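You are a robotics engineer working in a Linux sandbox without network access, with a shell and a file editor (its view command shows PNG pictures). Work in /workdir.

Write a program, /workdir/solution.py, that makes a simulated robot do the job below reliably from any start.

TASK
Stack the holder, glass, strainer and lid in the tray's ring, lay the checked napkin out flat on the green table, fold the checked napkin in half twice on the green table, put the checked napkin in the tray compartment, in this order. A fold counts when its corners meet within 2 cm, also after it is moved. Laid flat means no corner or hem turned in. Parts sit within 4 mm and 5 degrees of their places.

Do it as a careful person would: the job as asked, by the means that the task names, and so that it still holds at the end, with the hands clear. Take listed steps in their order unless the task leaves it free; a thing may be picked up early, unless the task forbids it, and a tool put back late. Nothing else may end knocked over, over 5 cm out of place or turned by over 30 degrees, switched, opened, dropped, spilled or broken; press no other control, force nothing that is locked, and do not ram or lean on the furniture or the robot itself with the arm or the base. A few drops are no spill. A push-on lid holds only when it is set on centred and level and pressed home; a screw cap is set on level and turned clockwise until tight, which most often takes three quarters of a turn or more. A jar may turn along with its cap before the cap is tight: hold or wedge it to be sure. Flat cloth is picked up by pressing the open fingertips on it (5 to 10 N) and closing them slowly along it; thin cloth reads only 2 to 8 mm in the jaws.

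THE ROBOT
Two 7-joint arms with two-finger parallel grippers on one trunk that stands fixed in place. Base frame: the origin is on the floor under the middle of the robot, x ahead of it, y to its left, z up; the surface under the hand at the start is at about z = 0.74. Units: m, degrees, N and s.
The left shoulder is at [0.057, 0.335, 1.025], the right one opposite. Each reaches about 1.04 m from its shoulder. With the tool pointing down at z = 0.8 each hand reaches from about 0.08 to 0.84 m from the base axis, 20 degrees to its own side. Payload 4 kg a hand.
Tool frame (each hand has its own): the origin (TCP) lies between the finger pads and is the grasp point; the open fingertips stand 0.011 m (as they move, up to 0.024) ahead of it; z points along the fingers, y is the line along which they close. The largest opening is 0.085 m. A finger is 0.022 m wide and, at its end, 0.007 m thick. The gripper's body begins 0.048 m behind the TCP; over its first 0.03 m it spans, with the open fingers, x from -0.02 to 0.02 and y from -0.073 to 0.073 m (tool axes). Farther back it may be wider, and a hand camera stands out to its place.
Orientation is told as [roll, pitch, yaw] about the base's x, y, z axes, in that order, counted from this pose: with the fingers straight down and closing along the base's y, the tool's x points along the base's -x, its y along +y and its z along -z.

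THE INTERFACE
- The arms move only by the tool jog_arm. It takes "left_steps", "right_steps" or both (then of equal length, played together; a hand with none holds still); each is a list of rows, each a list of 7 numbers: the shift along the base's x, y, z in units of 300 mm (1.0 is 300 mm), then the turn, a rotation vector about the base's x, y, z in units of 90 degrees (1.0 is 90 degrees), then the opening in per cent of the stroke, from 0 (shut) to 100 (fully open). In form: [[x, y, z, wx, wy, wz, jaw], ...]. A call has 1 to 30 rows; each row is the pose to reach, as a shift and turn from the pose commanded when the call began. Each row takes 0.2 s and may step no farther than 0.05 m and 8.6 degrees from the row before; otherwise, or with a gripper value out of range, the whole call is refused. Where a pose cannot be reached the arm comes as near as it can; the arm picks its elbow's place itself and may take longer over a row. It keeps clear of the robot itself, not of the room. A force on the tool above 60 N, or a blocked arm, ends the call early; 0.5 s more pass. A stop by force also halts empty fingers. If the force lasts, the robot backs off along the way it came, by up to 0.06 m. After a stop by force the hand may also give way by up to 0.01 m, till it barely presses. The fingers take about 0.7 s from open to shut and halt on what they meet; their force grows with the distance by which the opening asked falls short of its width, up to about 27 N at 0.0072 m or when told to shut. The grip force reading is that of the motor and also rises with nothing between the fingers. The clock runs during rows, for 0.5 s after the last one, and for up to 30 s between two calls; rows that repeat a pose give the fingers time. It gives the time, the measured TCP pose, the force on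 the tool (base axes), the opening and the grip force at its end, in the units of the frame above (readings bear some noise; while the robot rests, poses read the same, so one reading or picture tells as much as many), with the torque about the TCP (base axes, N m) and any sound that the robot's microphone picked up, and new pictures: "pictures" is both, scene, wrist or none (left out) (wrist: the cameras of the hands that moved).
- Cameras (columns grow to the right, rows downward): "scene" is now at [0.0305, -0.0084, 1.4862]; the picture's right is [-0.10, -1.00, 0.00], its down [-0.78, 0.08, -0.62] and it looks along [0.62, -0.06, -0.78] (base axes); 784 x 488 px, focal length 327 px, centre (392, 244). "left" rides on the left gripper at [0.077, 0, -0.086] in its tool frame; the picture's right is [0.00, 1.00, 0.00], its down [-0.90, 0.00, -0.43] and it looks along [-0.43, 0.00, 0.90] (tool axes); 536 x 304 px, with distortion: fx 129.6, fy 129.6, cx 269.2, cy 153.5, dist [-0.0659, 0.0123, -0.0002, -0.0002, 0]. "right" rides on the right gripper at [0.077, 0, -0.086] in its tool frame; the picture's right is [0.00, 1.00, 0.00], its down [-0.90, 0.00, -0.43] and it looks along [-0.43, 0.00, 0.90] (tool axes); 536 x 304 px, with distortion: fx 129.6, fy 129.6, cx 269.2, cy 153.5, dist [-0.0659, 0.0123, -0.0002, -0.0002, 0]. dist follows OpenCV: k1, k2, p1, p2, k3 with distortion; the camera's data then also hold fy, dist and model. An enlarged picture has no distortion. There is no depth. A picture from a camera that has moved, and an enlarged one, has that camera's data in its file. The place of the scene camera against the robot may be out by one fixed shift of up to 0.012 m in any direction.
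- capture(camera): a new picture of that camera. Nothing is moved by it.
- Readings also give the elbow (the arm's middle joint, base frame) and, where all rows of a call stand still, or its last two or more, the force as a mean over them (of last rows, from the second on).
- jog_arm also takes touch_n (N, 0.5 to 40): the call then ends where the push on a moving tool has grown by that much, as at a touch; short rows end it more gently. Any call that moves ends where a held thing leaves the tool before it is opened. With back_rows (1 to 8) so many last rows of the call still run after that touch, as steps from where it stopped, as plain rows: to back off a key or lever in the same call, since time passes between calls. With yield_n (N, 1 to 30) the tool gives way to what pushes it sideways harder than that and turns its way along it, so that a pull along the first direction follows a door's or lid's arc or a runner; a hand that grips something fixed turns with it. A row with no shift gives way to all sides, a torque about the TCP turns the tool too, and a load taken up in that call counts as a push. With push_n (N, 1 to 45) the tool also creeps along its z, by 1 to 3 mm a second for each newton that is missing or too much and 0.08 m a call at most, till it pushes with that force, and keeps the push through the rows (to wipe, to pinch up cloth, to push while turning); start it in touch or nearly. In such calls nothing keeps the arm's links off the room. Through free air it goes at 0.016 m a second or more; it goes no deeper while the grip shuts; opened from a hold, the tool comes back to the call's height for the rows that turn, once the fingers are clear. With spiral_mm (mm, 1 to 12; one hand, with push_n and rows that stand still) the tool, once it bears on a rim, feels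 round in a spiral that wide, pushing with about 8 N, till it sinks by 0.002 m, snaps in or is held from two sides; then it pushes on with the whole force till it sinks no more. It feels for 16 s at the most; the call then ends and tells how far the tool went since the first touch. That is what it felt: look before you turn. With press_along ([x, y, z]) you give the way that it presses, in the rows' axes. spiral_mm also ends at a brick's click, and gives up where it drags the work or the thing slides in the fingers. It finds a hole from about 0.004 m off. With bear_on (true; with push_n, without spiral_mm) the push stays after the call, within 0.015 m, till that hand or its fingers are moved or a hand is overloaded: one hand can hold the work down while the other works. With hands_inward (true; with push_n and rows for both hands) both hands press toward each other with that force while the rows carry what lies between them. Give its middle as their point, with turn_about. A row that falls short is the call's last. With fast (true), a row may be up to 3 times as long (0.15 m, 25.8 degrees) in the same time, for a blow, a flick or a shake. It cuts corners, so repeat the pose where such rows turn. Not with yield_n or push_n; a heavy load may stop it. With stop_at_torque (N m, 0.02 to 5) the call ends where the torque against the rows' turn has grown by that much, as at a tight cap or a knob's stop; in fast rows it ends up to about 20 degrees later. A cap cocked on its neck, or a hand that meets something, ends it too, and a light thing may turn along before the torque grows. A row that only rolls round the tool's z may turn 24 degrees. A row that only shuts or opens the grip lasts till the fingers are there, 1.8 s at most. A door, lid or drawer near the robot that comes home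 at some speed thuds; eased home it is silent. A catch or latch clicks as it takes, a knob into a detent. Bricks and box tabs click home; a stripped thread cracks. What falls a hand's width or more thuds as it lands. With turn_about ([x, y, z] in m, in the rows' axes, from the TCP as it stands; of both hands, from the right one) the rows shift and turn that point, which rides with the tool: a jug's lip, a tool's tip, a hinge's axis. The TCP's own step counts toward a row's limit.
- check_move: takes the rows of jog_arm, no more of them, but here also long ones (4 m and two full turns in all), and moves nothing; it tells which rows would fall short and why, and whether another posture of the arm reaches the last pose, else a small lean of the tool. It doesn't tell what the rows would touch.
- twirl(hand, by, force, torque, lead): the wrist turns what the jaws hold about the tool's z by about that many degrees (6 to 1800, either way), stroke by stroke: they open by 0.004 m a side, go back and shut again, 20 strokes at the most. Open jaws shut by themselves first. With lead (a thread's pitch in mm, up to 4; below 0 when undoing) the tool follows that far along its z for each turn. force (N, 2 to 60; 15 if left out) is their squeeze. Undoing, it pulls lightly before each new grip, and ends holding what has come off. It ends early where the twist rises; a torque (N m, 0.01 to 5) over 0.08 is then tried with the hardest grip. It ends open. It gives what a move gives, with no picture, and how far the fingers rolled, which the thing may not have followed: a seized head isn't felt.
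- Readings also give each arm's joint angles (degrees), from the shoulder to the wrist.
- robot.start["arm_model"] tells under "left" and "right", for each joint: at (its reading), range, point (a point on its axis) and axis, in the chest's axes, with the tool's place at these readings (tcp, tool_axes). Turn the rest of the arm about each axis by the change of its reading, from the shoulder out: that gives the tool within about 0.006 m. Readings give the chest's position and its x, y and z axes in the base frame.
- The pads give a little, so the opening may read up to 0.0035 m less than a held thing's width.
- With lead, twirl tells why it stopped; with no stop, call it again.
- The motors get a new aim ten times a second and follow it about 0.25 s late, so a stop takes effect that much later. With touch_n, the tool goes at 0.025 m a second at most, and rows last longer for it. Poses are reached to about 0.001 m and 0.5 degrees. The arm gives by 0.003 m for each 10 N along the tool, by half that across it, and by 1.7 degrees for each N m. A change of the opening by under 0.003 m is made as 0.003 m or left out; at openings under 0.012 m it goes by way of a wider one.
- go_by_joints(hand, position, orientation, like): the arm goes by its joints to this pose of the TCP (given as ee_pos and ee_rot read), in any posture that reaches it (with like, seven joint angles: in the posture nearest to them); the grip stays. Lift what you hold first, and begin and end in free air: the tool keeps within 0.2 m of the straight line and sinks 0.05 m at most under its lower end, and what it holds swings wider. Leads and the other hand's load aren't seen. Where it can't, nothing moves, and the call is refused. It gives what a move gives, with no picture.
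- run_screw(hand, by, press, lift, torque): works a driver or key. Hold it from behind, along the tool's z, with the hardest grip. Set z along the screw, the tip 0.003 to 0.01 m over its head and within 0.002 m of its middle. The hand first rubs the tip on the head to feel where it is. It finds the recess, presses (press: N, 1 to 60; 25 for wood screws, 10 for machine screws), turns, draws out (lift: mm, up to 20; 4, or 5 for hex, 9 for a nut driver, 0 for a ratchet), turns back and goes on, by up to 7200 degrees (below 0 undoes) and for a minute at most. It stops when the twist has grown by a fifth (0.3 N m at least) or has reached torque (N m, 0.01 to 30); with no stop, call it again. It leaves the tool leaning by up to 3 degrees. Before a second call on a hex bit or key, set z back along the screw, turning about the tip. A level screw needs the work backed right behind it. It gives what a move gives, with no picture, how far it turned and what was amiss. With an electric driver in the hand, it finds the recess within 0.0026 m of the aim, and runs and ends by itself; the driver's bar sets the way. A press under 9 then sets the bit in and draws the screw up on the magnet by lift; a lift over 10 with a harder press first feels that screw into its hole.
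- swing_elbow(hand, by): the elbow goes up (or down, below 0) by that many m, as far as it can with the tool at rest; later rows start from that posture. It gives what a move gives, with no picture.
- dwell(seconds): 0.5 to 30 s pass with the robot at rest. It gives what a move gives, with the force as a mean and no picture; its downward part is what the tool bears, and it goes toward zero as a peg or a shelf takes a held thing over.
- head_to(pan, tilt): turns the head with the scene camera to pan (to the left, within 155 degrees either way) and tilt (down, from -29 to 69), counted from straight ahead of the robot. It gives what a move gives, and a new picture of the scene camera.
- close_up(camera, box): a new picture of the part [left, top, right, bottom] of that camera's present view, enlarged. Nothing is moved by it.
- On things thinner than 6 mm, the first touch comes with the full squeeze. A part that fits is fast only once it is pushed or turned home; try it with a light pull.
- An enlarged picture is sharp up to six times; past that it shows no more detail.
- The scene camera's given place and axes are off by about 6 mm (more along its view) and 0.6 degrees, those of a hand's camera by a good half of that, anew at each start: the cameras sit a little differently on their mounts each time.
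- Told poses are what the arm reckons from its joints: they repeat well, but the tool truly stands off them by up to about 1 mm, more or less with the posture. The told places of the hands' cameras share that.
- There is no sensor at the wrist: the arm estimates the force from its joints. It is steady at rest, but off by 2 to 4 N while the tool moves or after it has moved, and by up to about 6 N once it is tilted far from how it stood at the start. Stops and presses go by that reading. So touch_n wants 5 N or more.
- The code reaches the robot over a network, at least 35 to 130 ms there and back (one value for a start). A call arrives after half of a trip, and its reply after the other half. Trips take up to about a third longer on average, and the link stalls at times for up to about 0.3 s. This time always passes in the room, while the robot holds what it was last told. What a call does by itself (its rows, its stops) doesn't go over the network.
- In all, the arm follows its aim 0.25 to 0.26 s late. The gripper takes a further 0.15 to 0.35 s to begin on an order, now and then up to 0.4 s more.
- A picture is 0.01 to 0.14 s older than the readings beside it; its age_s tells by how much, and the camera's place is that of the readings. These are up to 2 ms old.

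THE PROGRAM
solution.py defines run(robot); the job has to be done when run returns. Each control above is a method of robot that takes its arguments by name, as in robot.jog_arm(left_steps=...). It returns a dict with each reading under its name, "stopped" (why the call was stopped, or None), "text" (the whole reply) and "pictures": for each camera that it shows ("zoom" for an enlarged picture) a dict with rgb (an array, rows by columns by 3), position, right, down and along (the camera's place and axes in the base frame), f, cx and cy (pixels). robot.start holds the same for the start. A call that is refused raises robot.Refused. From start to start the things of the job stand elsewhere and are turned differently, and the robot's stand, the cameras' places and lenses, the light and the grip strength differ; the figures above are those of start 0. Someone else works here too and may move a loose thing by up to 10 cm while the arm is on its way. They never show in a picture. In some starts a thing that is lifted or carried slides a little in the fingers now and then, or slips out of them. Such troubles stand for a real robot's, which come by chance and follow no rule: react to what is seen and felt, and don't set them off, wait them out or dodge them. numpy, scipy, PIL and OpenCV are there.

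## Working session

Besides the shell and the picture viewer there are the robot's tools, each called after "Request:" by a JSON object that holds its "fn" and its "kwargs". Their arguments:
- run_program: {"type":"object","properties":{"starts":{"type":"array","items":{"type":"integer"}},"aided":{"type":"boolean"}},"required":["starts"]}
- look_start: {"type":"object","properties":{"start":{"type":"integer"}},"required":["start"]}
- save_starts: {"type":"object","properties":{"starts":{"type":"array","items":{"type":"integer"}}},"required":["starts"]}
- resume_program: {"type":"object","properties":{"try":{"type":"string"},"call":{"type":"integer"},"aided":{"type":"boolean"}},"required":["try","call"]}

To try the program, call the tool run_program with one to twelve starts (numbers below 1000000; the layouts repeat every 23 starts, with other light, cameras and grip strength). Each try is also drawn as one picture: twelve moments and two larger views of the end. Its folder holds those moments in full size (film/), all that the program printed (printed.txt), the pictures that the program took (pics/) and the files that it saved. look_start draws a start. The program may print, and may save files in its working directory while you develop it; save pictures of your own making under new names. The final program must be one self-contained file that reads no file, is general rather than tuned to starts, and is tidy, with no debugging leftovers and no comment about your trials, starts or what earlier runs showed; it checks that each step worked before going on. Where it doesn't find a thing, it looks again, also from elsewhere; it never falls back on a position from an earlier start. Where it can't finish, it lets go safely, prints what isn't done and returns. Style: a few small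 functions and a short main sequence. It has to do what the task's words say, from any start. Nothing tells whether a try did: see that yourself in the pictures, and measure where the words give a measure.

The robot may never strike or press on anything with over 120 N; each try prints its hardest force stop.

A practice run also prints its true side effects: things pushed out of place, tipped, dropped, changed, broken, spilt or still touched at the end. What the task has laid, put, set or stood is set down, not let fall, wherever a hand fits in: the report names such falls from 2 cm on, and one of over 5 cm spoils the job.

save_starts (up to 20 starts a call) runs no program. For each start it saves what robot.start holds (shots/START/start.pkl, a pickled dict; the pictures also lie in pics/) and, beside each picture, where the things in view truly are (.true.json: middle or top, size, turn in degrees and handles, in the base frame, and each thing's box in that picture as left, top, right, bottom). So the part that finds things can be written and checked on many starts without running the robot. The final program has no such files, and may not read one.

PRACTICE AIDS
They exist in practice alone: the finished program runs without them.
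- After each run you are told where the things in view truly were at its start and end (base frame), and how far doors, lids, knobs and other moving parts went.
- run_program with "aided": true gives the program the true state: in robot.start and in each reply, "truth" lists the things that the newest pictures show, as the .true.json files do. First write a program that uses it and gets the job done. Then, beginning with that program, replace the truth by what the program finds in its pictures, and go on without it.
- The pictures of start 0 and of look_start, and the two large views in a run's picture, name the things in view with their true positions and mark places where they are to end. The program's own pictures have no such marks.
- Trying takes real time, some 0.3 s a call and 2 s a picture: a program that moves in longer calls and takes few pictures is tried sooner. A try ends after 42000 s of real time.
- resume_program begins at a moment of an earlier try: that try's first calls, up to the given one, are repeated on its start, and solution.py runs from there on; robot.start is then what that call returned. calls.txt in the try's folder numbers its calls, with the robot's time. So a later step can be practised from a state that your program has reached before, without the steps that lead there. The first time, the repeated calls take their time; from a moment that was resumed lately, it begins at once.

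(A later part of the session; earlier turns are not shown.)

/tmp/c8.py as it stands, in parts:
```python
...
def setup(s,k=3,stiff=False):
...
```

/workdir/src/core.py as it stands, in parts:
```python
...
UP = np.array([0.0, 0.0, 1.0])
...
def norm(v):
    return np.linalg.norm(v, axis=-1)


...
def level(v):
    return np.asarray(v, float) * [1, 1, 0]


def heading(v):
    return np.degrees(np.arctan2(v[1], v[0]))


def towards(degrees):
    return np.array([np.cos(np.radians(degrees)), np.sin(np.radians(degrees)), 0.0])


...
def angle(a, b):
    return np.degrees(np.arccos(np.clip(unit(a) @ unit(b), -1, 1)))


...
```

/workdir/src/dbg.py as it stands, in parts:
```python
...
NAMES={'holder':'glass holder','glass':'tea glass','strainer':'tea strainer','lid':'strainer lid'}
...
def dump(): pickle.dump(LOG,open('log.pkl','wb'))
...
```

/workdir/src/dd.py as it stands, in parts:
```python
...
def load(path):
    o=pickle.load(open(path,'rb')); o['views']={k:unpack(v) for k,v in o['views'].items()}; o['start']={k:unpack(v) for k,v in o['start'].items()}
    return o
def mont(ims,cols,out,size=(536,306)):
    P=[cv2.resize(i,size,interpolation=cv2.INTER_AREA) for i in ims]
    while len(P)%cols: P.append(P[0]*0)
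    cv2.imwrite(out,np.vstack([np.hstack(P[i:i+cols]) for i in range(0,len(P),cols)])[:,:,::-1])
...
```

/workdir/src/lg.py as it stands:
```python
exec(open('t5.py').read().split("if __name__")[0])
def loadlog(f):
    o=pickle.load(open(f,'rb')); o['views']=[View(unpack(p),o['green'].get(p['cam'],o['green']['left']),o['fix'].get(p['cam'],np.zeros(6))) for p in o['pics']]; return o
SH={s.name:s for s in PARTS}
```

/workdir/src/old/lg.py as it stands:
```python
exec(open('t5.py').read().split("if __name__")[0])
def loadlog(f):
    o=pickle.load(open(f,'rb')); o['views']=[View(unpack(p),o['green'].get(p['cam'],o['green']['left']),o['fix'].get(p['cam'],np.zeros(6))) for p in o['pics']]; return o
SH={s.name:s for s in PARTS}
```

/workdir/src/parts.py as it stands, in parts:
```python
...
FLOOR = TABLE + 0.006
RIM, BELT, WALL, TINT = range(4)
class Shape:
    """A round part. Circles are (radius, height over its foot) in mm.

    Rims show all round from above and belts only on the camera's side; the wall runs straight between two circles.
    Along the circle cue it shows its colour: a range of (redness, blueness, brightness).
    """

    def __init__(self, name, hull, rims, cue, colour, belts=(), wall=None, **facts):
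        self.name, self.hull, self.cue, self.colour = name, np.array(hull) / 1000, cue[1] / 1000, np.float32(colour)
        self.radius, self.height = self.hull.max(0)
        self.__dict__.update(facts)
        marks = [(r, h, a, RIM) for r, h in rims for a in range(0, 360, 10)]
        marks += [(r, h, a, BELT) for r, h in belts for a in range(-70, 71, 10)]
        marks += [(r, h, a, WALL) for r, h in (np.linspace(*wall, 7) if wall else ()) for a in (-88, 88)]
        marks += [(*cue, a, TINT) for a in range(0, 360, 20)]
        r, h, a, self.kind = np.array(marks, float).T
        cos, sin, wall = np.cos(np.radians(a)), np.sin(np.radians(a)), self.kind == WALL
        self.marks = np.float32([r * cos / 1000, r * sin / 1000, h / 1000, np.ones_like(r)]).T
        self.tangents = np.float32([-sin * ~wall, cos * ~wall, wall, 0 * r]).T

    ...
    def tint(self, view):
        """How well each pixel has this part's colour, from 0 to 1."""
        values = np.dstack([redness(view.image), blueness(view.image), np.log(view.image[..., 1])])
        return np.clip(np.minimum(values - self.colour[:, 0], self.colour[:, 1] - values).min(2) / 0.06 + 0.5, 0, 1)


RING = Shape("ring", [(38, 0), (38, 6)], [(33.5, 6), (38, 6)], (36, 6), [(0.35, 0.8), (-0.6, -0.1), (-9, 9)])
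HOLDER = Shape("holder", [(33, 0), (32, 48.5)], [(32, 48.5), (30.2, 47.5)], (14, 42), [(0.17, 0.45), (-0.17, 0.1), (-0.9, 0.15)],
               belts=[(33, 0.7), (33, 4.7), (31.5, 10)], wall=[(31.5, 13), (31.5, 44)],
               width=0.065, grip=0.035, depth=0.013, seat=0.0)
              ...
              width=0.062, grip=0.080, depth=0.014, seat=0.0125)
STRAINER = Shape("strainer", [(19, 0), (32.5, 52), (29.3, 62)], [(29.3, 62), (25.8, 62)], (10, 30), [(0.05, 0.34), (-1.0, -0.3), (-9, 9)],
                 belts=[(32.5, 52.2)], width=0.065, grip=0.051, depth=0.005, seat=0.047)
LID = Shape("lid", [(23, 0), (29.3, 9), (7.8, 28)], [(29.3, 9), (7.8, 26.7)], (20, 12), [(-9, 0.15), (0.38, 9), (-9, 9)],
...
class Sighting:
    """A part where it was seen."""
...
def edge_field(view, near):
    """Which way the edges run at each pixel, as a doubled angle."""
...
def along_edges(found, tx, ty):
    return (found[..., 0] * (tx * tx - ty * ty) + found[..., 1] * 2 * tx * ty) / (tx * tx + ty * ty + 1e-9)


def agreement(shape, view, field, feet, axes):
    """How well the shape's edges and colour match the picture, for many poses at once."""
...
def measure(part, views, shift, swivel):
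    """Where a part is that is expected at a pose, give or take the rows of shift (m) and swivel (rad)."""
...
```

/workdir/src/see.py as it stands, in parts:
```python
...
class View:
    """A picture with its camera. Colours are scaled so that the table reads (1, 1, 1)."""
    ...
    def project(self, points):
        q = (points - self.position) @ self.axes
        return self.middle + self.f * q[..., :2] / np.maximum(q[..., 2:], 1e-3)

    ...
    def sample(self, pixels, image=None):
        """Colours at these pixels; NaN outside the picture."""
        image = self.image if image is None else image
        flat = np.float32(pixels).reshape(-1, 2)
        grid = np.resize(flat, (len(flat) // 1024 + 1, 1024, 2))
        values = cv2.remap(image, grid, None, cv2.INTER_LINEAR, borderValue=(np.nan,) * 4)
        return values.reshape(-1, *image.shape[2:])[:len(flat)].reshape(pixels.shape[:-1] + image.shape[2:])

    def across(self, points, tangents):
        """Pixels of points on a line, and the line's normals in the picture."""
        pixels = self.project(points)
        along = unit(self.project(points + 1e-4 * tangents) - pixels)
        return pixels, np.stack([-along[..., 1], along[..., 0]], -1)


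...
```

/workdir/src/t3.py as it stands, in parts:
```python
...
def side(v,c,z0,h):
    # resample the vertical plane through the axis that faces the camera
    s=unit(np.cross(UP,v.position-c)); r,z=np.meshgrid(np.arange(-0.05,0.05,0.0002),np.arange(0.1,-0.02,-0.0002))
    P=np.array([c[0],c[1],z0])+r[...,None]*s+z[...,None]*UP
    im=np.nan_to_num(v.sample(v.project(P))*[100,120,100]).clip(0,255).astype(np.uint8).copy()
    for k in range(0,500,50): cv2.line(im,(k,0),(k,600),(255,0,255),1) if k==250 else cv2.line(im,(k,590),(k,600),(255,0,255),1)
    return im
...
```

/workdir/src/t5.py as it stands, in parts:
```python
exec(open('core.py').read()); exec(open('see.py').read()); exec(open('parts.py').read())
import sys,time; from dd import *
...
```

```bash
cd /workdir/src; cat > /tmp/c9.py <<'E'
__name__='x'; exec(open('/tmp/c8.py').read())
data=[]
for s in (69,62,48):
    o=setup(s,3,1)[0]
    for n in o['notes']:
        t=n['truth']
        if n['tag'] in('approach','placed','in hand'):
            vs=o['views'][n['n']-2:n['n']]; tt=o['pics'][n['n']-1]['truth'].get(NAMES[n['name']]) or t
            data.append(dict(s=s,tag=n['tag'],name=n['name'],views=vs,truth=tt,foot=n['foot'],axis=n['axis'],pose=n['pose'],ref=n['ref']))
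            print(len(data)-1,s,n['tag'],n['name'],tt['centre'],tt['tilt'],tt['yaw'],round(angle(n['axis'],UP),1)) if n['name'] in('holder','strainer') else 0
for d in data: d['views']=[v.__dict__ for v in d['views']]
pickle.dump(data,open('/tmp/data.pkl','wb'))
E
python3 - < /tmp/c9.py; ls -la /tmp/data.pkl
```

```text
0 69 approach holder [0.759, 0.194, 0.779] 19 115.0 19.9
1 69 approach holder [0.759, 0.194, 0.779] 19 115.0 20.0
2 69 in hand holder [0.687, 0.007, 0.8] 1 109.0 1.8
3 69 in hand holder [0.686, 0.007, 0.798] 1 109.0 1.6
4 69 placed holder [0.684, 0.007, 0.775] 0 108.0 1.6
9 69 approach strainer [0.531, 0.211, 0.783] 0 -92.0 0.7
10 69 approach strainer [0.531, 0.211, 0.783] 0 -92.0 1.2
11 69 in hand strainer [0.689, -0.005, 0.894] 1 -93.0 3.2
12 69 in hand strainer [0.688, -0.005, 0.892] 2 -93.0 0.9
13 69 placed strainer [0.689, -0.005, 0.824] 0 -93.0 3.3
19 62 approach holder [0.771, 0.412, 0.78] 16 177.0 18.6
20 62 approach holder [0.771, 0.412, 0.78] 16 177.0 18.8
21 62 in hand holder [0.688, 0.205, 0.795] 2 106.0 7.6
22 62 in hand holder [0.685, 0.21, 0.8] 6 105.0 4.7
23 62 in hand holder [0.684, 0.209, 0.798] 2 106.0 4.2
24 62 in hand holder [0.685, 0.21, 0.801] 5 106.0 3.6
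25 62 placed holder [0.685, 0.205, 0.775] 0 106.0 1.9
26 62 approach holder [0.685, 0.205, 0.775] 0 106.0 0.1
27 62 approach holder [0.685, 0.205, 0.775] 0 106.0 2.9
28 62 approach holder [0.685, 0.205, 0.775] 0 106.0 0.9
29 62 in hand holder [0.685, 0.21, 0.799] 1 105.0 1.5
30 62 in hand holder [0.682, 0.21, 0.802] 1 105.0 2.0
31 62 placed holder [0.684, 0.207, 0.781] 8 106.0 2.5
32 62 approach holder [0.684, 0.207, 0.781] 8 106.0 2.0
33 62 placed holder [0.684, 0.206, 0.78] 8 105.0 0.6
34 62 approach holder [0.684, 0.206, 0.78] 8 105.0 3.0
35 62 in hand holder [0.684, 0.208, 0.803] 11 115.0 1.7
36 62 in hand holder [0.682, 0.207, 0.8] 11 115.0 1.0
37 62 placed holder [0.682, 0.207, 0.775] 0 121.0 1.3
45 62 approach strainer [0.545, 0.398, 0.783] 0 -89.0 0.1
46 62 approach strainer [0.545, 0.398, 0.783] 0 -89.0 0.0
47 62 in hand strainer [0.685, 0.196, 0.891] 0 -102.0 1.9
48 62 in hand strainer [0.69, 0.194, 0.891] 0 -102.0 2.2
49 62 placed strainer [0.69, 0.196, 0.824] 0 -102.0 2.0
62 48 approach holder [0.749, 0.306, 0.781] 0 66.0 0.2
63 48 approach holder [0.749, 0.306, 0.781] 0 66.0 0.4
64 48 approach holder [0.749, 0.306, 0.781] 0 66.0 0.1
65 48 in hand holder [0.748, 0.036, 0.801] 0 -42.0 0.6
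66 48 placed holder [0.749, 0.037, 0.775] 0 -42.0 0.3
71 48 approach strainer [0.503, 0.246, 0.783] 0 -87.0 0.0
72 48 approach strainer [0.503, 0.246, 0.783] 0 -87.0 0.1
73 48 approach strainer [0.503, 0.246, 0.783] 0 -87.0 0.3
74 48 placed strainer [0.523, 0.246, 0.783] 0 -86.0 5.8
75 48 approach strainer [0.523, 0.246, 0.783] 0 -86.0 12.4
76 48 approach strainer [0.523, 0.246, 0.783] 0 -86.0 2.6
77 48 approach strainer [0.523, 0.246, 0.783] 0 -86.0 7.6
78 48 approach strainer [0.523, 0.246, 0.783] 0 -86.0 8.4
79 48 in hand strainer [0.523, 0.246, 0.783] 0 -86.0 1.3
80 48 in hand strainer [0.523, 0.246, 0.783] 0 -86.0 1.7
81 48 in hand strainer [0.523, 0.246, 0.783] 0 -86.0 3.6
82 48 in hand strainer [0.523, 0.246, 0.783] 0 -86.0 1.0
83 48 in hand strainer [0.523, 0.246, 0.783] 0 -86.0 1.2
84 48 in hand strainer [0.523, 0.246, 0.783] 0 -86.0 2.6
85 48 placed strainer [0.523, 0.246, 0.783] 0 -86.0 1.2
86 48 approach strainer [0.523, 0.246, 0.783] 0 -86.0 7.9
87 48 approach strainer [0.523, 0.246, 0.783] 0 -86.0 11.8
88 48 approach strainer [0.523, 0.246, 0.783] 0 -86.0 15.7
89 48 approach strainer [0.523, 0.246, 0.783] 0 -86.0 22.0
90 48 approach strainer [0.523, 0.246, 0.783] 0 -86.0 0.1
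91 48 approach strainer [0.523, 0.246, 0.783] 0 -86.0 0.0
92 48 in hand strainer [0.739, 0.045, 0.893] 1 -30.0 1.0
93 48 placed strainer [0.74, 0.044, 0.824] 0 -30.0 0.2
-rw-r--r-- 1 agent agent 642947962 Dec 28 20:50 /tmp/data.pkl
```

```bash
cd /workdir/src; cat > /tmp/ld.py <<'E'
exec(open('lg.py').read())
data=pickle.load(open('/tmp/data.pkl','rb'))
for d in data:
    vs=[]
    for x in d['views']: v=View.__new__(View); v.__dict__=x; vs.append(v)
    d['views']=vs
CZ={'holder':0.0285,'glass':0.0425,'strainer':0.031,'lid':0.0145}
def true_part(d):
    t=d['truth']; c=np.array(t['centre'])
    if d['name']=='holder': c=c-0.013*towards(t['yaw'])
    return Sighting(SH[d['name']],c-UP*CZ[d['name']],UP)
def crop(v,c,n=480,half=0.05):
    u=v.project(c); s=half*v.f/norm(c-v.position); k=n/(2*s)
    M=np.array([[k,0,n/2-k*u[0]],[0,k,n/2-k*u[1]]]); return (cv2.warpAffine(v.image,M,(n,n),flags=cv2.INTER_CUBIC)*[100,120,100]).clip(0,255).astype(np.uint8).copy()
E
cat > /tmp/c10.py <<'E'
exec(open('/tmp/ld.py').read())
ims=[]
for i in (3,23,31,35,66,12,13,47):
    d=data[i]; p=true_part(d); ims+=[crop(v,p.middle) for v in d['views']]
mont(ims,4,'/tmp/a.png',(480,480))
E
python3 - < /tmp/c10.py
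```

```text
(no output)
```

View /tmp/a.png

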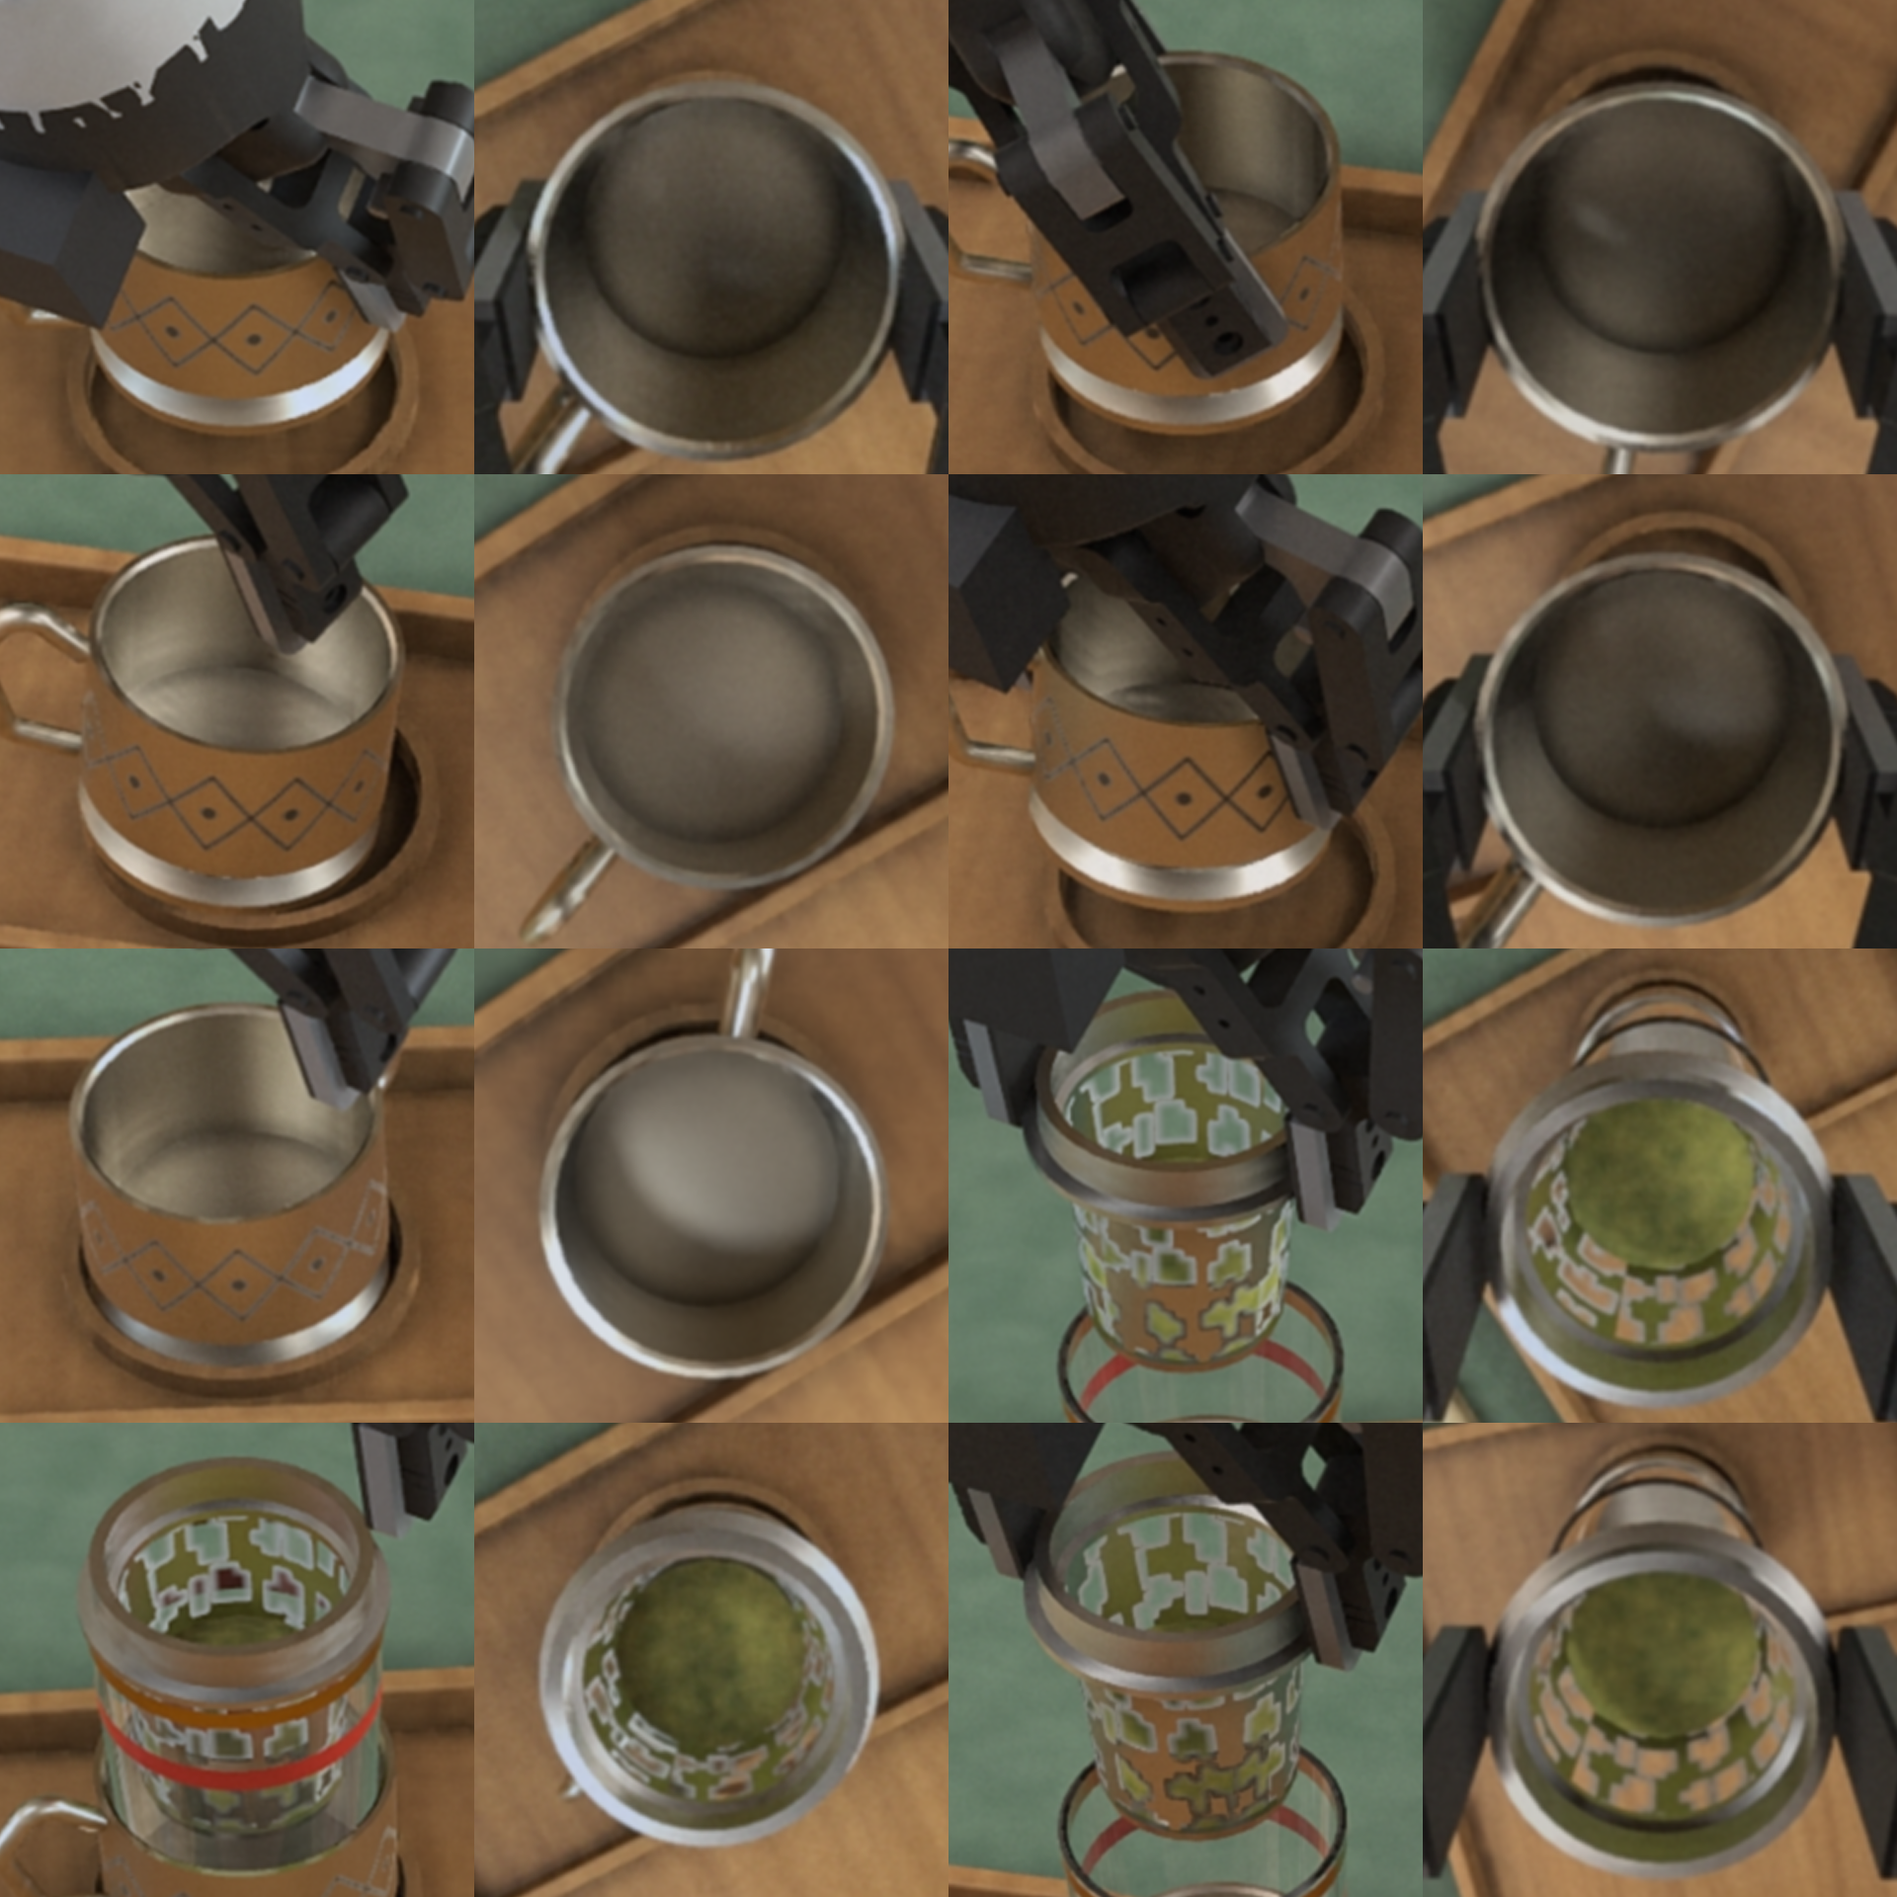

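```bash
cd /workdir/src; cat > /tmp/c11.py <<'E'
exec(open('/tmp/ld.py').read())
ims=[]
for name,H in (('holder',56),('strainer',68)):
    R,Hh=np.meshgrid(np.arange(14,38,0.25)/1000,np.arange(H,-3,-0.25)/1000)
    maps=np.zeros((2,2)+R.shape); n=0
    for i,d in enumerate(data):
        if d['name']!=name or d['truth']['tilt']>1 or 74<=i<=89 or i in(27,28): continue
        p=true_part(d); m=measure(p,d['views'],np.diag([0.0005,0.0005,0.0003]),0.001*np.eye(3)[:2]); n+=1
        print(i,d['tag'],((m.foot-p.foot)*1000).round(1),round(m.score,2),end='; ')
        for c,v in enumerate(d['views']):
            F=edge_field(v,m.foot); b=heading(v.position-m.foot)
            for j,rng in enumerate((range(-75,76,6),range(105,256,6))):
                for a in rng:
                    P=m.foot+R[...,None]*towards(b+a)+Hh[...,None]*UP; u,nor=v.across(P,towards(b+a+90))
                    maps[c,j]+=along_edges(np.nan_to_num(v.sample(u,F)),nor[...,1],-nor[...,0])/26
    print()
    for c in range(2):
        for j in range(2):
            M=maps[c,j]/n; im=cv2.applyColorMap(np.uint8(np.clip(M/0.8,0,1)*255),cv2.COLORMAP_TURBO)[:,:,::-1]; im=cv2.resize(im,None,fx=4,fy=3,interpolation=cv2.INTER_LINEAR).copy()
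            for r in range(15,38,5): cv2.line(im,(int((r-14)*16+2),0),(int((r-14)*16+2),2000),(255,255,255),1); cv2.putText(im,str(r),(int((r-14)*16+4),12),0,0.45,(255,255,255))
            for h in range(0,H,10): cv2.line(im,(0,int((H-h)*12+1)),(2000,int((H-h)*12+1)),(255,255,255),1); cv2.putText(im,str(h),(0,int((H-h)*12)),0,0.45,(255,255,255))
            ims.append(cv2.copyMakeBorder(im,0,860-im.shape[0],0,6,0))
            pk=(M>=cv2.dilate(M,np.ones((7,5))))&(M>0.25); print(name,['scene','wrist'][c],['near','far'][j],[(round(r*1000,1),round(h*1000,1),round(s,2)) for s,r,h in sorted(zip(M[pk].tolist(),R[pk].tolist(),Hh[pk].tolist()))[::-1][:8]])
mont(ims,4,'/tmp/a.png',(390,860))
E
python3 - < /tmp/c11.py
```

```text
2 in hand [-0.8 -0.  -0.2] 0.36; 3 in hand [-0.6 -0.3 -0.2] 0.36; 4 placed [-0.2  0.3 -0.1] 0.5; 25 placed [-0.2 -0.5 -0. ] 0.51; 26 approach [-0.2 -0.3 -0. ] 0.55; 29 in hand [-0.3 -0.5 -0. ] 0.41; 30 in hand [-0.5 -0.1 -0.1] 0.39; 37 placed [-0.5 -0.3 -0.1] 0.55; 62 approach [-0.   0.5 -0.2] 0.43; 63 approach [-0.7  0.2 -0.1] 0.46; 64 approach [-0.2  0.2 -0.1] 0.39; 65 in hand [ 0.1  0.2 -0. ] 0.37; 66 placed [-0.3  0.4 -0.2] 0.54; 
holder scene near [(30.2, -2.5, 0.62), (32.0, 10.8, 0.57), (32.0, 2.2, 0.54), (33.5, 4.5, 0.53), (28.8, 43.8, 0.46), (27.8, 5.0, 0.43), (32.0, 46.5, 0.38), (25.2, 2.0, 0.36)]
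holder scene far [(29.2, 47.2, 0.38), (31.0, 48.0, 0.35), (33.8, 44.5, 0.33), (32.0, 44.0, 0.32)]
holder wrist near [(29.5, 45.5, 0.67), (32.2, 47.8, 0.66), (30.2, 38.8, 0.61), (32.5, 26.5, 0.51), (32.2, 28.8, 0.5), (32.5, 15.2, 0.48), (34.0, 16.0, 0.48), (32.8, 8.0, 0.47)]
holder wrist far [(29.5, 46.8, 0.66), (30.0, 48.8, 0.59), (32.0, 48.5, 0.59), (28.0, 53.0, 0.57), (33.5, 42.0, 0.55), (29.2, 13.5, 0.44), (26.5, 13.5, 0.42), (24.8, 20.5, 0.42)]
9 approach [-1.1  0.4 -0.2] 0.44; 10 approach [-1.1  0.3 -0.3] 0.36; 11 in hand [-0.5  0.4 -0.2] 0.4; 13 placed [-0.3  0.1 -0.2] 0.48; 45 approach [-0.4  0.1 -0.1] 0.54; 46 approach [-0.3  0.2 -0.3] 0.49; 47 in hand [-0.1 -0.5 -0.3] 0.43; 48 in hand [-0.1  0.2 -0.1] 0.42; 49 placed [-0.6 -0.3 -0. ] 0.46; 71 approach [-0.6  1.1 -0.3] 0.46; 72 approach [-0.5  1.3 -0.4] 0.49; 73 approach [-0.3  1.1 -0.4] 0.4; 90 approach [-0.   0.9 -0.4] 0.47; 91 approach [ 0.3  0.7 -0.4] 0.43; 92 in hand [ 0.   0.9 -0.3] 0.42; 93 placed [-0.   1.3 -0.1] 0.43; 
strainer scene near [(32.2, 51.5, 0.59), (29.0, 52.8, 0.59), (28.8, 61.2, 0.53), (25.8, 61.2, 0.49), (17.5, -2.8, 0.43), (18.8, -1.2, 0.42), (20.2, 1.2, 0.42), (20.0, 3.5, 0.4)]
strainer scene far [(24.0, 51.8, 0.49), (24.5, 50.0, 0.47), (25.8, 62.0, 0.43), (25.8, 53.2, 0.42), (22.2, 57.0, 0.34), (29.0, 61.8, 0.32), (19.5, 25.5, 0.3), (33.5, 42.2, 0.28)]
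strainer wrist near [(32.2, 51.2, 0.56), (29.0, 62.0, 0.51), (26.0, 62.5, 0.48), (24.0, 54.0, 0.44), (20.5, 16.8, 0.43), (20.8, 5.2, 0.42), (20.8, 8.0, 0.42), (20.8, 27.0, 0.4)]
strainer wrist far [(25.8, 61.8, 0.62), (29.2, 61.5, 0.53), (23.8, 52.0, 0.5), (20.8, 23.2, 0.47), (32.0, 53.0, 0.43), (35.8, 37.5, 0.39), (25.8, 53.2, 0.39), (21.8, 59.5, 0.36)]
```

View /tmp/a.png

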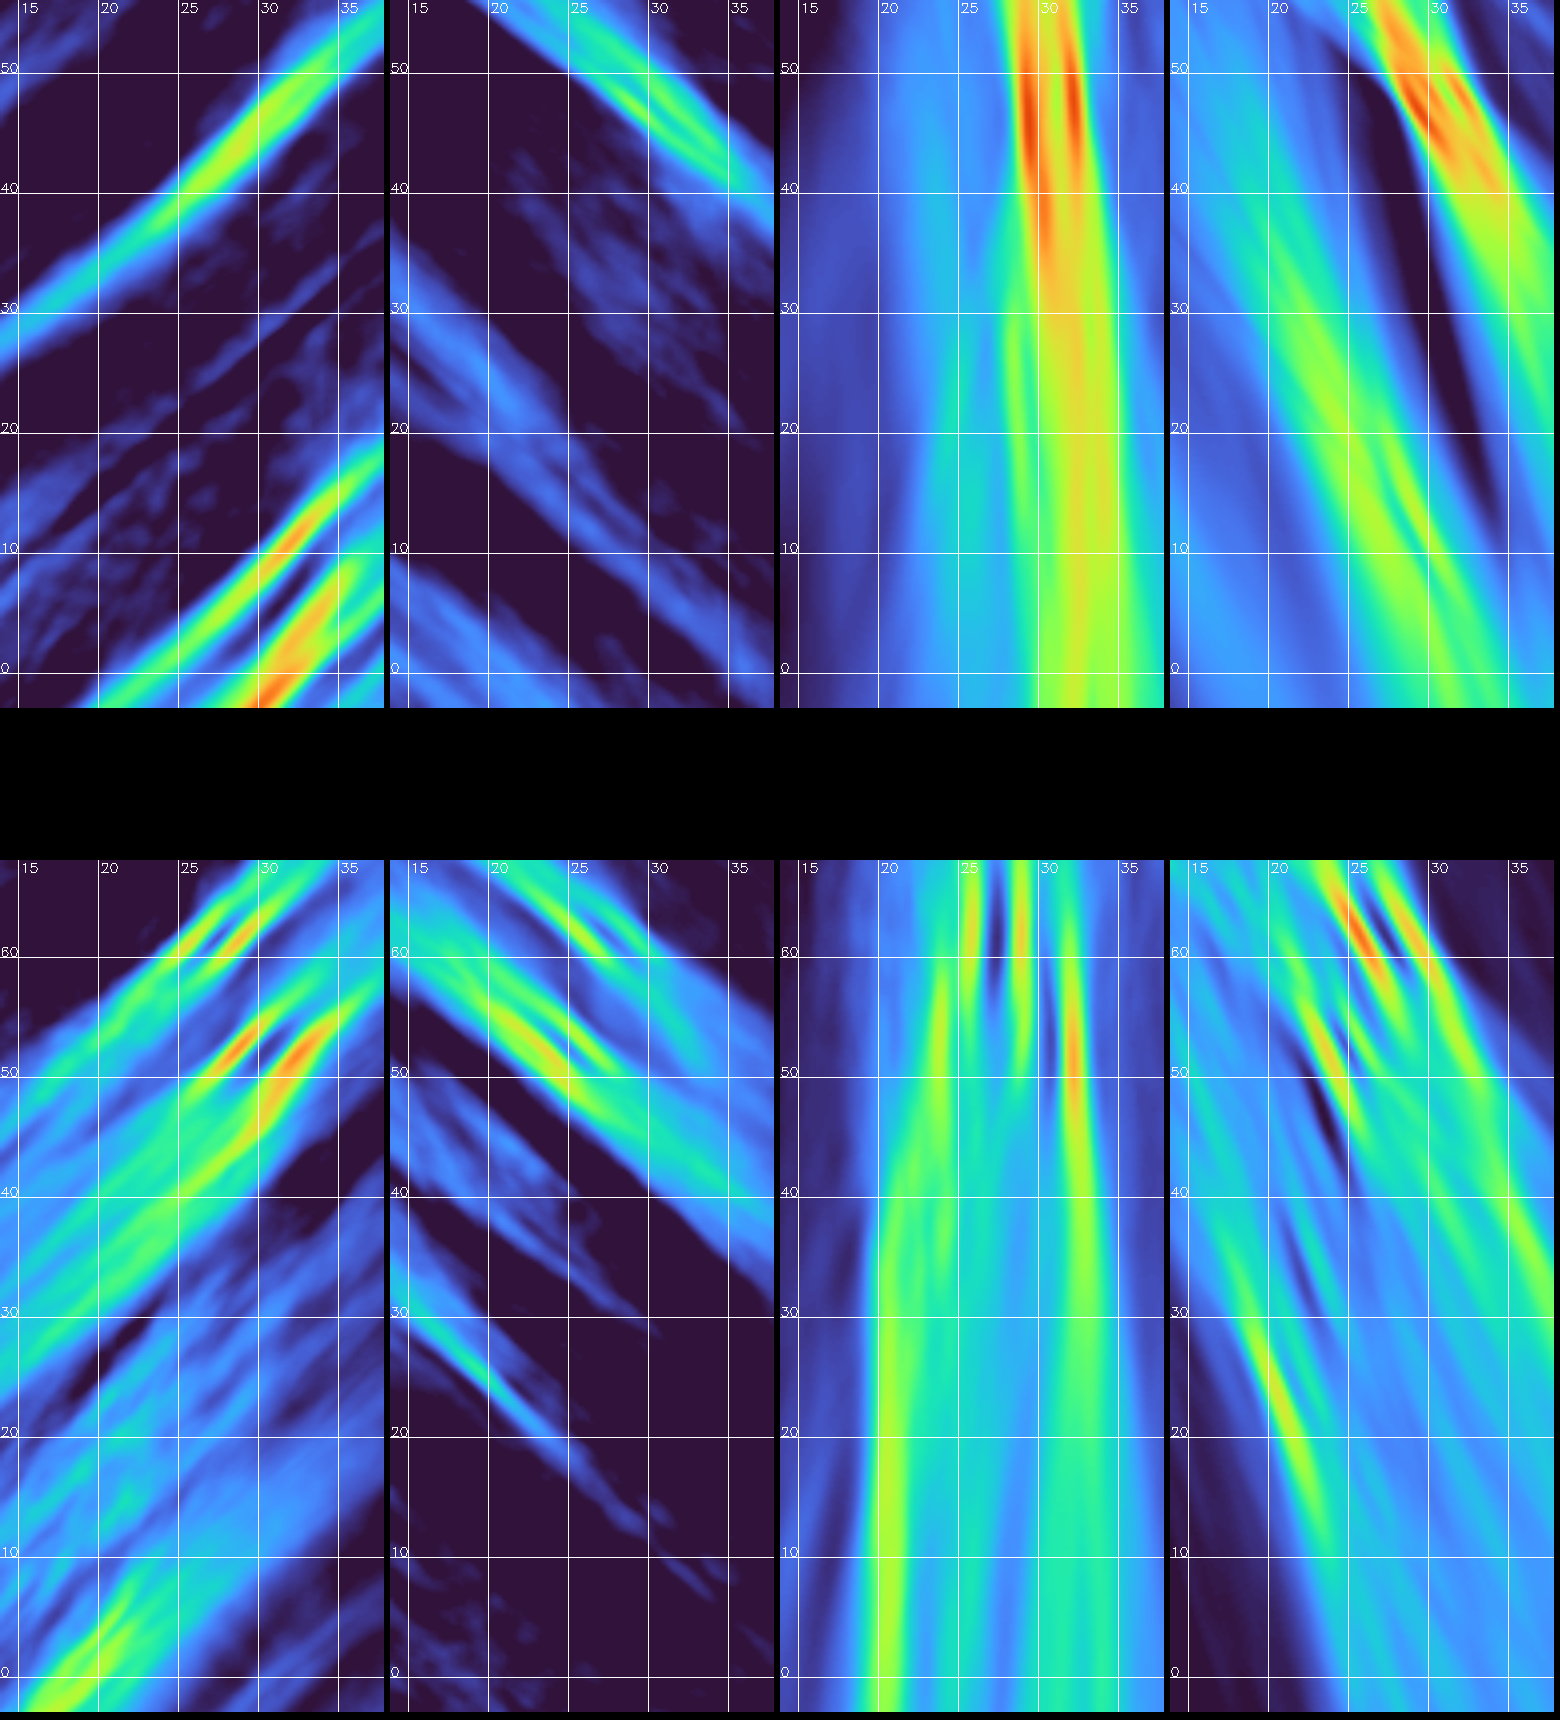

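```bash
cd /workdir/src; python3 - <<'E'
s=open('parts.py').read()
s=s.replace('belts=(), wall=None','belts=(), inner=(), wall=None')
s=s.replace('''        marks += [(r, h, a, BELT)''','''        marks += [(r, h, a, RIM) for r, h in inner for a in range(100, 261, 10)]
        marks += [(r, h, a, BELT)''')
s=s.replace('Rims show all round from above and belts only on the camera\'s side; the wall runs straight between two circles.','Rims show all round from above, belts on the camera\'s side and inner circles on the far side.\n    The wall runs straight between two circles.')
s=s.replace('[(32, 48.5), (30.2, 47.5)], (14, 42)','[(32.2, 47.8), (29.4, 47)], (14, 42)').replace('belts=[(33, 0.7), (33, 4.7), (31.5, 10)], wall','belts=[(33, 0.7), (33.3, 4.3), (32, 10.6)], inner=[(29.2, 13.5), (26.7, 13.5)], wall')
s=s.replace('[(29.3, 62), (25.8, 62)]','[(29, 61.7), (25.8, 61.8)]').replace('belts=[(32.5, 52.2)], width','belts=[(32.2, 51.4), (29, 52.8), (19.7, 0.5)], inner=[(23.9, 52), (25.8, 53.2), (20.7, 23.5)],\n                 width')
open('parts.py','w').write(s)
E
cat > /tmp/c12.py <<'E'
exec(open('/tmp/ld.py').read())
for i,d in enumerate(data):
    if d['tag']=='approach' and (d['name']!='holder'): continue
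    sh=SH[d['name']]; vs=d['views']; axes=d['pose'][1]; t=d['truth']
    if d['tag']=='in hand': p=measure(Sighting(sh,d['ref'],UP),vs,np.array([0.006*axes[:,0],0.0015*axes[:,1],0.006*axes[:,2]]),np.array([0.03*axes[:,0],0.15*axes[:,1]]))
    elif d['tag']=='placed': p=measure(Sighting(sh,level(d['ref'])+UP*(FLOOR+sh.seat),UP),vs,0.003*np.eye(3),0.1*np.eye(3)[:2])
    else: p=measure(Sighting(sh,d['foot'],d['axis']),vs,0.003*np.eye(3),0.1*np.eye(3)[:2])
    c=p.foot+p.axis*CZ[d['name']]+(0.013*p.handle if p.handle is not None else 0)
    F=[np.dstack([edge_field(v,p.foot),sh.tint(v)]) for v in vs]
    print(i,d['tag'],sh.name,((c-t['centre'])*1000).round(1),'tilt',round(angle(p.axis,UP),1),'true',t['tilt'],'score',round(float(p.score),2),[round(float(agreement(sh,v,f,p.foot[None],p.axis[None])[0]),2) for v,f in zip(vs,F)],'tint',[round(float(agreement(sh,v,f*[0,0,5],p.foot[None],p.axis[None])[0]),2) for v,f in zip(vs,F)])
E
time python3 - < /tmp/c12.py
```

```text
0 approach holder [-0.6  0.7  0.7] tilt 19.2 true 19 score 0.52 [0.56, 0.56] tint [1.0, 1.0]
1 approach holder [-0.9  0.3  0.8] tilt 19.5 true 19 score 0.52 [0.53, 0.6] tint [1.0, 1.0]
2 in hand holder [-1.6 -0.4 -1. ] tilt 1.2 true 1 score 0.39 [0.27, 0.57] tint [0.36, 0.77]
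3 in hand holder [-1.3 -0.5 -0.6] tilt 0.9 true 1 score 0.39 [0.27, 0.58] tint [0.39, 0.78]
4 placed holder [-0.1  0.5 -0.2] tilt 1.9 true 0 score 0.49 [0.48, 0.57] tint [1.0, 1.0]
7 in hand glass [-0.   0.2 -0. ] tilt 1.2 true 2 score 0.44 [0.5, 0.45] tint [0.57, 0.11]
8 placed glass [-0.3  0.1 -0.8] tilt 0.6 true 0 score 0.54 [0.72, 0.45] tint [0.72, 0.0]
11 in hand strainer [-0.2  0.   0.1] tilt 1.4 true 1 score 0.41 [0.31, 0.61] tint [0.16, 1.0]
12 in hand strainer [-1.4  0.7 -1.2] tilt 1.9 true 2 score 0.42 [0.33, 0.59] tint [0.0, 1.0]
13 placed strainer [ 0.8  0.7 -0.6] tilt 4.3 true 0 score 0.44 [0.38, 0.56] tint [0.28, 1.0]
17 in hand lid [-0.9  0.1 -0.9] tilt 0.9 true 2 score 0.44 [0.41, 0.57] tint [0.62, 0.67]
18 placed lid [-0.2  0.6 -0.9] tilt 0.6 true 0 score 0.61 [0.69, 0.64] tint [0.83, 0.87]
19 approach holder [-0.2 -0.9  0.8] tilt 16.3 true 16 score 0.5 [0.55, 0.52] tint [1.0, 0.96]
20 approach holder [ 0.  -0.8  0.5] tilt 16.5 true 16 score 0.53 [0.56, 0.57] tint [1.0, 1.0]
21 in hand holder [-0.4  0.2  0.4] tilt 2.7 true 2 score 0.4 [0.34, 0.53] tint [0.34, 0.67]
22 in hand holder [-1.  -0.6  0.3] tilt 5.8 true 6 score 0.43 [0.4, 0.53] tint [0.49, 0.76]
23 in hand holder [-0.4 -0.1 -0.7] tilt 0.4 true 2 score 0.41 [0.36, 0.5] tint [0.46, 0.67]
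24 in hand holder [-0.7 -0.8  0.4] tilt 5.4 true 5 score 0.42 [0.4, 0.54] tint [0.52, 0.76]
25 placed holder [-0.6 -0.6  0.3] tilt 1.5 true 0 score 0.47 [0.44, 0.59] tint [0.58, 0.86]
26 approach holder [-0.5 -1.   0.1] tilt 1.6 true 0 score 0.52 [0.52, 0.57] tint [0.91, 0.98]
27 approach holder [ 0.4 -0.2 -0.4] tilt 3.9 true 0 score 0.48 [0.42, 0.58] tint [1.0, 0.62]
28 approach holder [-0.1 -0.6  0.1] tilt 1.7 true 0 score 0.44 [0.37, 0.58] tint [0.66, 0.84]
29 in hand holder [-0.1 -0.4 -0.3] tilt 0.4 true 1 score 0.39 [0.36, 0.49] tint [0.46, 0.38]
30 in hand holder [-0.3  0.2 -0.5] tilt 0.7 true 1 score 0.37 [0.36, 0.46] tint [0.53, 0.4]
31 placed holder [-1.  -0.9 -0.7] tilt 7.8 true 8 score 0.51 [0.55, 0.55] tint [0.87, 1.0]
32 approach holder [-0.9 -0.7 -0.5] tilt 7.8 true 8 score 0.5 [0.5, 0.58] tint [0.99, 0.88]
33 placed holder [-0.5 -0.7 -0. ] tilt 6.5 true 8 score 0.52 [0.59, 0.54] tint [0.83, 1.0]
34 approach holder [-0.8 -0.5  0.2] tilt 7.3 true 8 score 0.51 [0.49, 0.61] tint [0.96, 1.0]
35 in hand holder [-0.3 -0.7 -0.5] tilt 10.5 true 11 score 0.41 [0.33, 0.58] tint [0.37, 0.69]
36 in hand holder [-0.4  0.2 -0.3] tilt 10.8 true 11 score 0.41 [0.32, 0.56] tint [0.35, 0.69]
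37 placed holder [-0.5 -0.3 -1.3] tilt 4.9 true 0 score 0.54 [0.48, 0.64] tint [1.0, 0.98]
40 in hand glass [-1.7  0.   1.1] tilt 2.6 true 4 score 0.31 [0.19, 0.46] tint [0.1, 0.2]
41 in hand glass [-1.5  1.   1.8] tilt 4.9 true 6 score 0.3 [0.24, 0.41] tint [0.15, 0.1]
42 in hand glass [-1.7  0.7  1.6] tilt 0.9 true 3 score 0.3 [0.22, 0.42] tint [0.05, 0.1]
43 in hand glass [-2.   0.4  1.5] tilt 1.1 true 3 score 0.3 [0.22, 0.43] tint [0.06, 0.13]
44 placed glass [-1.9 -0.8  0.2] tilt 1.4 true 0 score 0.45 [0.48, 0.51] tint [0.37, 0.29]
47 in hand strainer [-0.2 -0.3 -0.4] tilt 0.4 true 0 score 0.44 [0.32, 0.66] tint [0.0, 1.0]
48 in hand strainer [-0.2  0.5 -0.1] tilt 0.6 true 0 score 0.43 [0.31, 0.65] tint [0.0, 1.0]
49 placed strainer [-0.3 -0.6  0.5] tilt 1.6 true 0 score 0.46 [0.37, 0.63] tint [0.24, 1.0]
52 in hand lid [0.1 0.5 0.1] tilt 0.9 true 0 score 0.44 [0.4, 0.56] tint [0.65, 0.56]
53 placed lid [ 0.1 -0.5 -0.3] tilt 0.6 true 0 score 0.61 [0.72, 0.59] tint [0.83, 0.77]
55 in hand lid [-0.5 -0.1 -0.5] tilt 0.4 true 0 score 0.44 [0.4, 0.58] tint [0.67, 0.53]
56 in hand lid [ 0.  -0.4 -0.5] tilt 0.7 true 0 score 0.43 [0.39, 0.57] tint [0.67, 0.51]
57 placed lid [-0.2 -0.2 -0.5] tilt 0.9 true 0 score 0.62 [0.7, 0.64] tint [0.83, 0.76]
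59 in hand lid [-0.2  0.  -0.6] tilt 0.2 true 0 score 0.44 [0.4, 0.58] tint [0.66, 0.57]
60 in hand lid [ 0.1 -0.6 -0.5] tilt 0.8 true 0 score 0.44 [0.4, 0.56] tint [0.67, 0.55]
61 placed lid [-0.1  0.1 -0.5] tilt 0.4 true 0 score 0.63 [0.73, 0.63] tint [0.83, 0.76]
62 approach holder [-17.9 -10.7  -0.9] tilt 0.4 true 0 score 0.43 [0.49, 0.44] tint [1.0, 0.48]
63 approach holder [-0.7  0.4 -0.2] tilt 1.4 true 0 score 0.44 [0.48, 0.45] tint [1.0, 0.65]
64 approach holder [-0.4  0.  -1. ] tilt 1.0 true 0 score 0.41 [0.38, 0.5] tint [0.85, 0.75]
65 in hand holder [ 0.3  0.8 -0.4] tilt 0.7 true 0 score 0.38 [0.32, 0.49] tint [0.54, 0.57]
66 placed holder [-0.6  0.8  0.9] tilt 5.4 true 0 score 0.52 [0.47, 0.62] tint [0.91, 0.93]
69 in hand glass [ 1.3 -0.2  1.5] tilt 0.6 true 1 score 0.43 [0.51, 0.42] tint [0.55, 0.16]
70 placed glass [ 0.6  0.5 -0.8] tilt 0.7 true 0 score 0.54 [0.71, 0.48] tint [0.74, 0.01]
74 placed strainer [ 209.1 -199.6   36.8] tilt 5.0 true 0 score 0.13 [0.28, 0.01] tint [0.0, 0.0]
79 in hand strainer [ 219.9 -201.4  110.4] tilt 3.7 true 0 score 0.18 [0.11, 0.27] tint [0.01, 0.0]
80 in hand strainer [ 219.3 -201.8  111. ] tilt 8.4 true 0 score 0.2 [0.15, 0.28] tint [0.02, 0.0]
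81 in hand strainer [ 218.5 -199.6  110. ] tilt 4.2 true 0 score 0.19 [0.12, 0.29] tint [0.01, 0.0]
82 in hand strainer [ 218.1 -201.3  109.2] tilt 3.4 true 0 score 0.21 [0.18, 0.29] tint [0.02, 0.0]
83 in hand strainer [ 217.9 -200.3  108.9] tilt 2.8 true 0 score 0.21 [0.14, 0.3] tint [0.01, 0.0]
84 in hand strainer [ 219.7 -200.2  110.6] tilt 3.1 true 0 score 0.21 [0.13, 0.3] tint [0.0, 0.0]
85 placed strainer [ 217.9 -201.2   36.7] tilt 5.5 true 0 score 0.27 [0.21, 0.38] tint [0.0, 0.0]
92 in hand strainer [-0.1  1.4 -0.6] tilt 1.0 true 1 score 0.41 [0.28, 0.62] tint [0.0, 1.0]
93 placed strainer [ 0.1  1.9 -0.1] tilt 0.8 true 0 score 0.42 [0.41, 0.55] tint [0.17, 1.0]
96 in hand lid [-0.2  1.2 -1.4] tilt 1.3 true 1 score 0.38 [0.27, 0.54] tint [0.61, 0.56]
97 placed lid [-0.3  1.3 -1.1] tilt 1.1 true 0 score 0.6 [0.66, 0.63] tint [0.83, 0.84]
real	1m0.631s
user	0m52.313s
sys	0m12.236s
```

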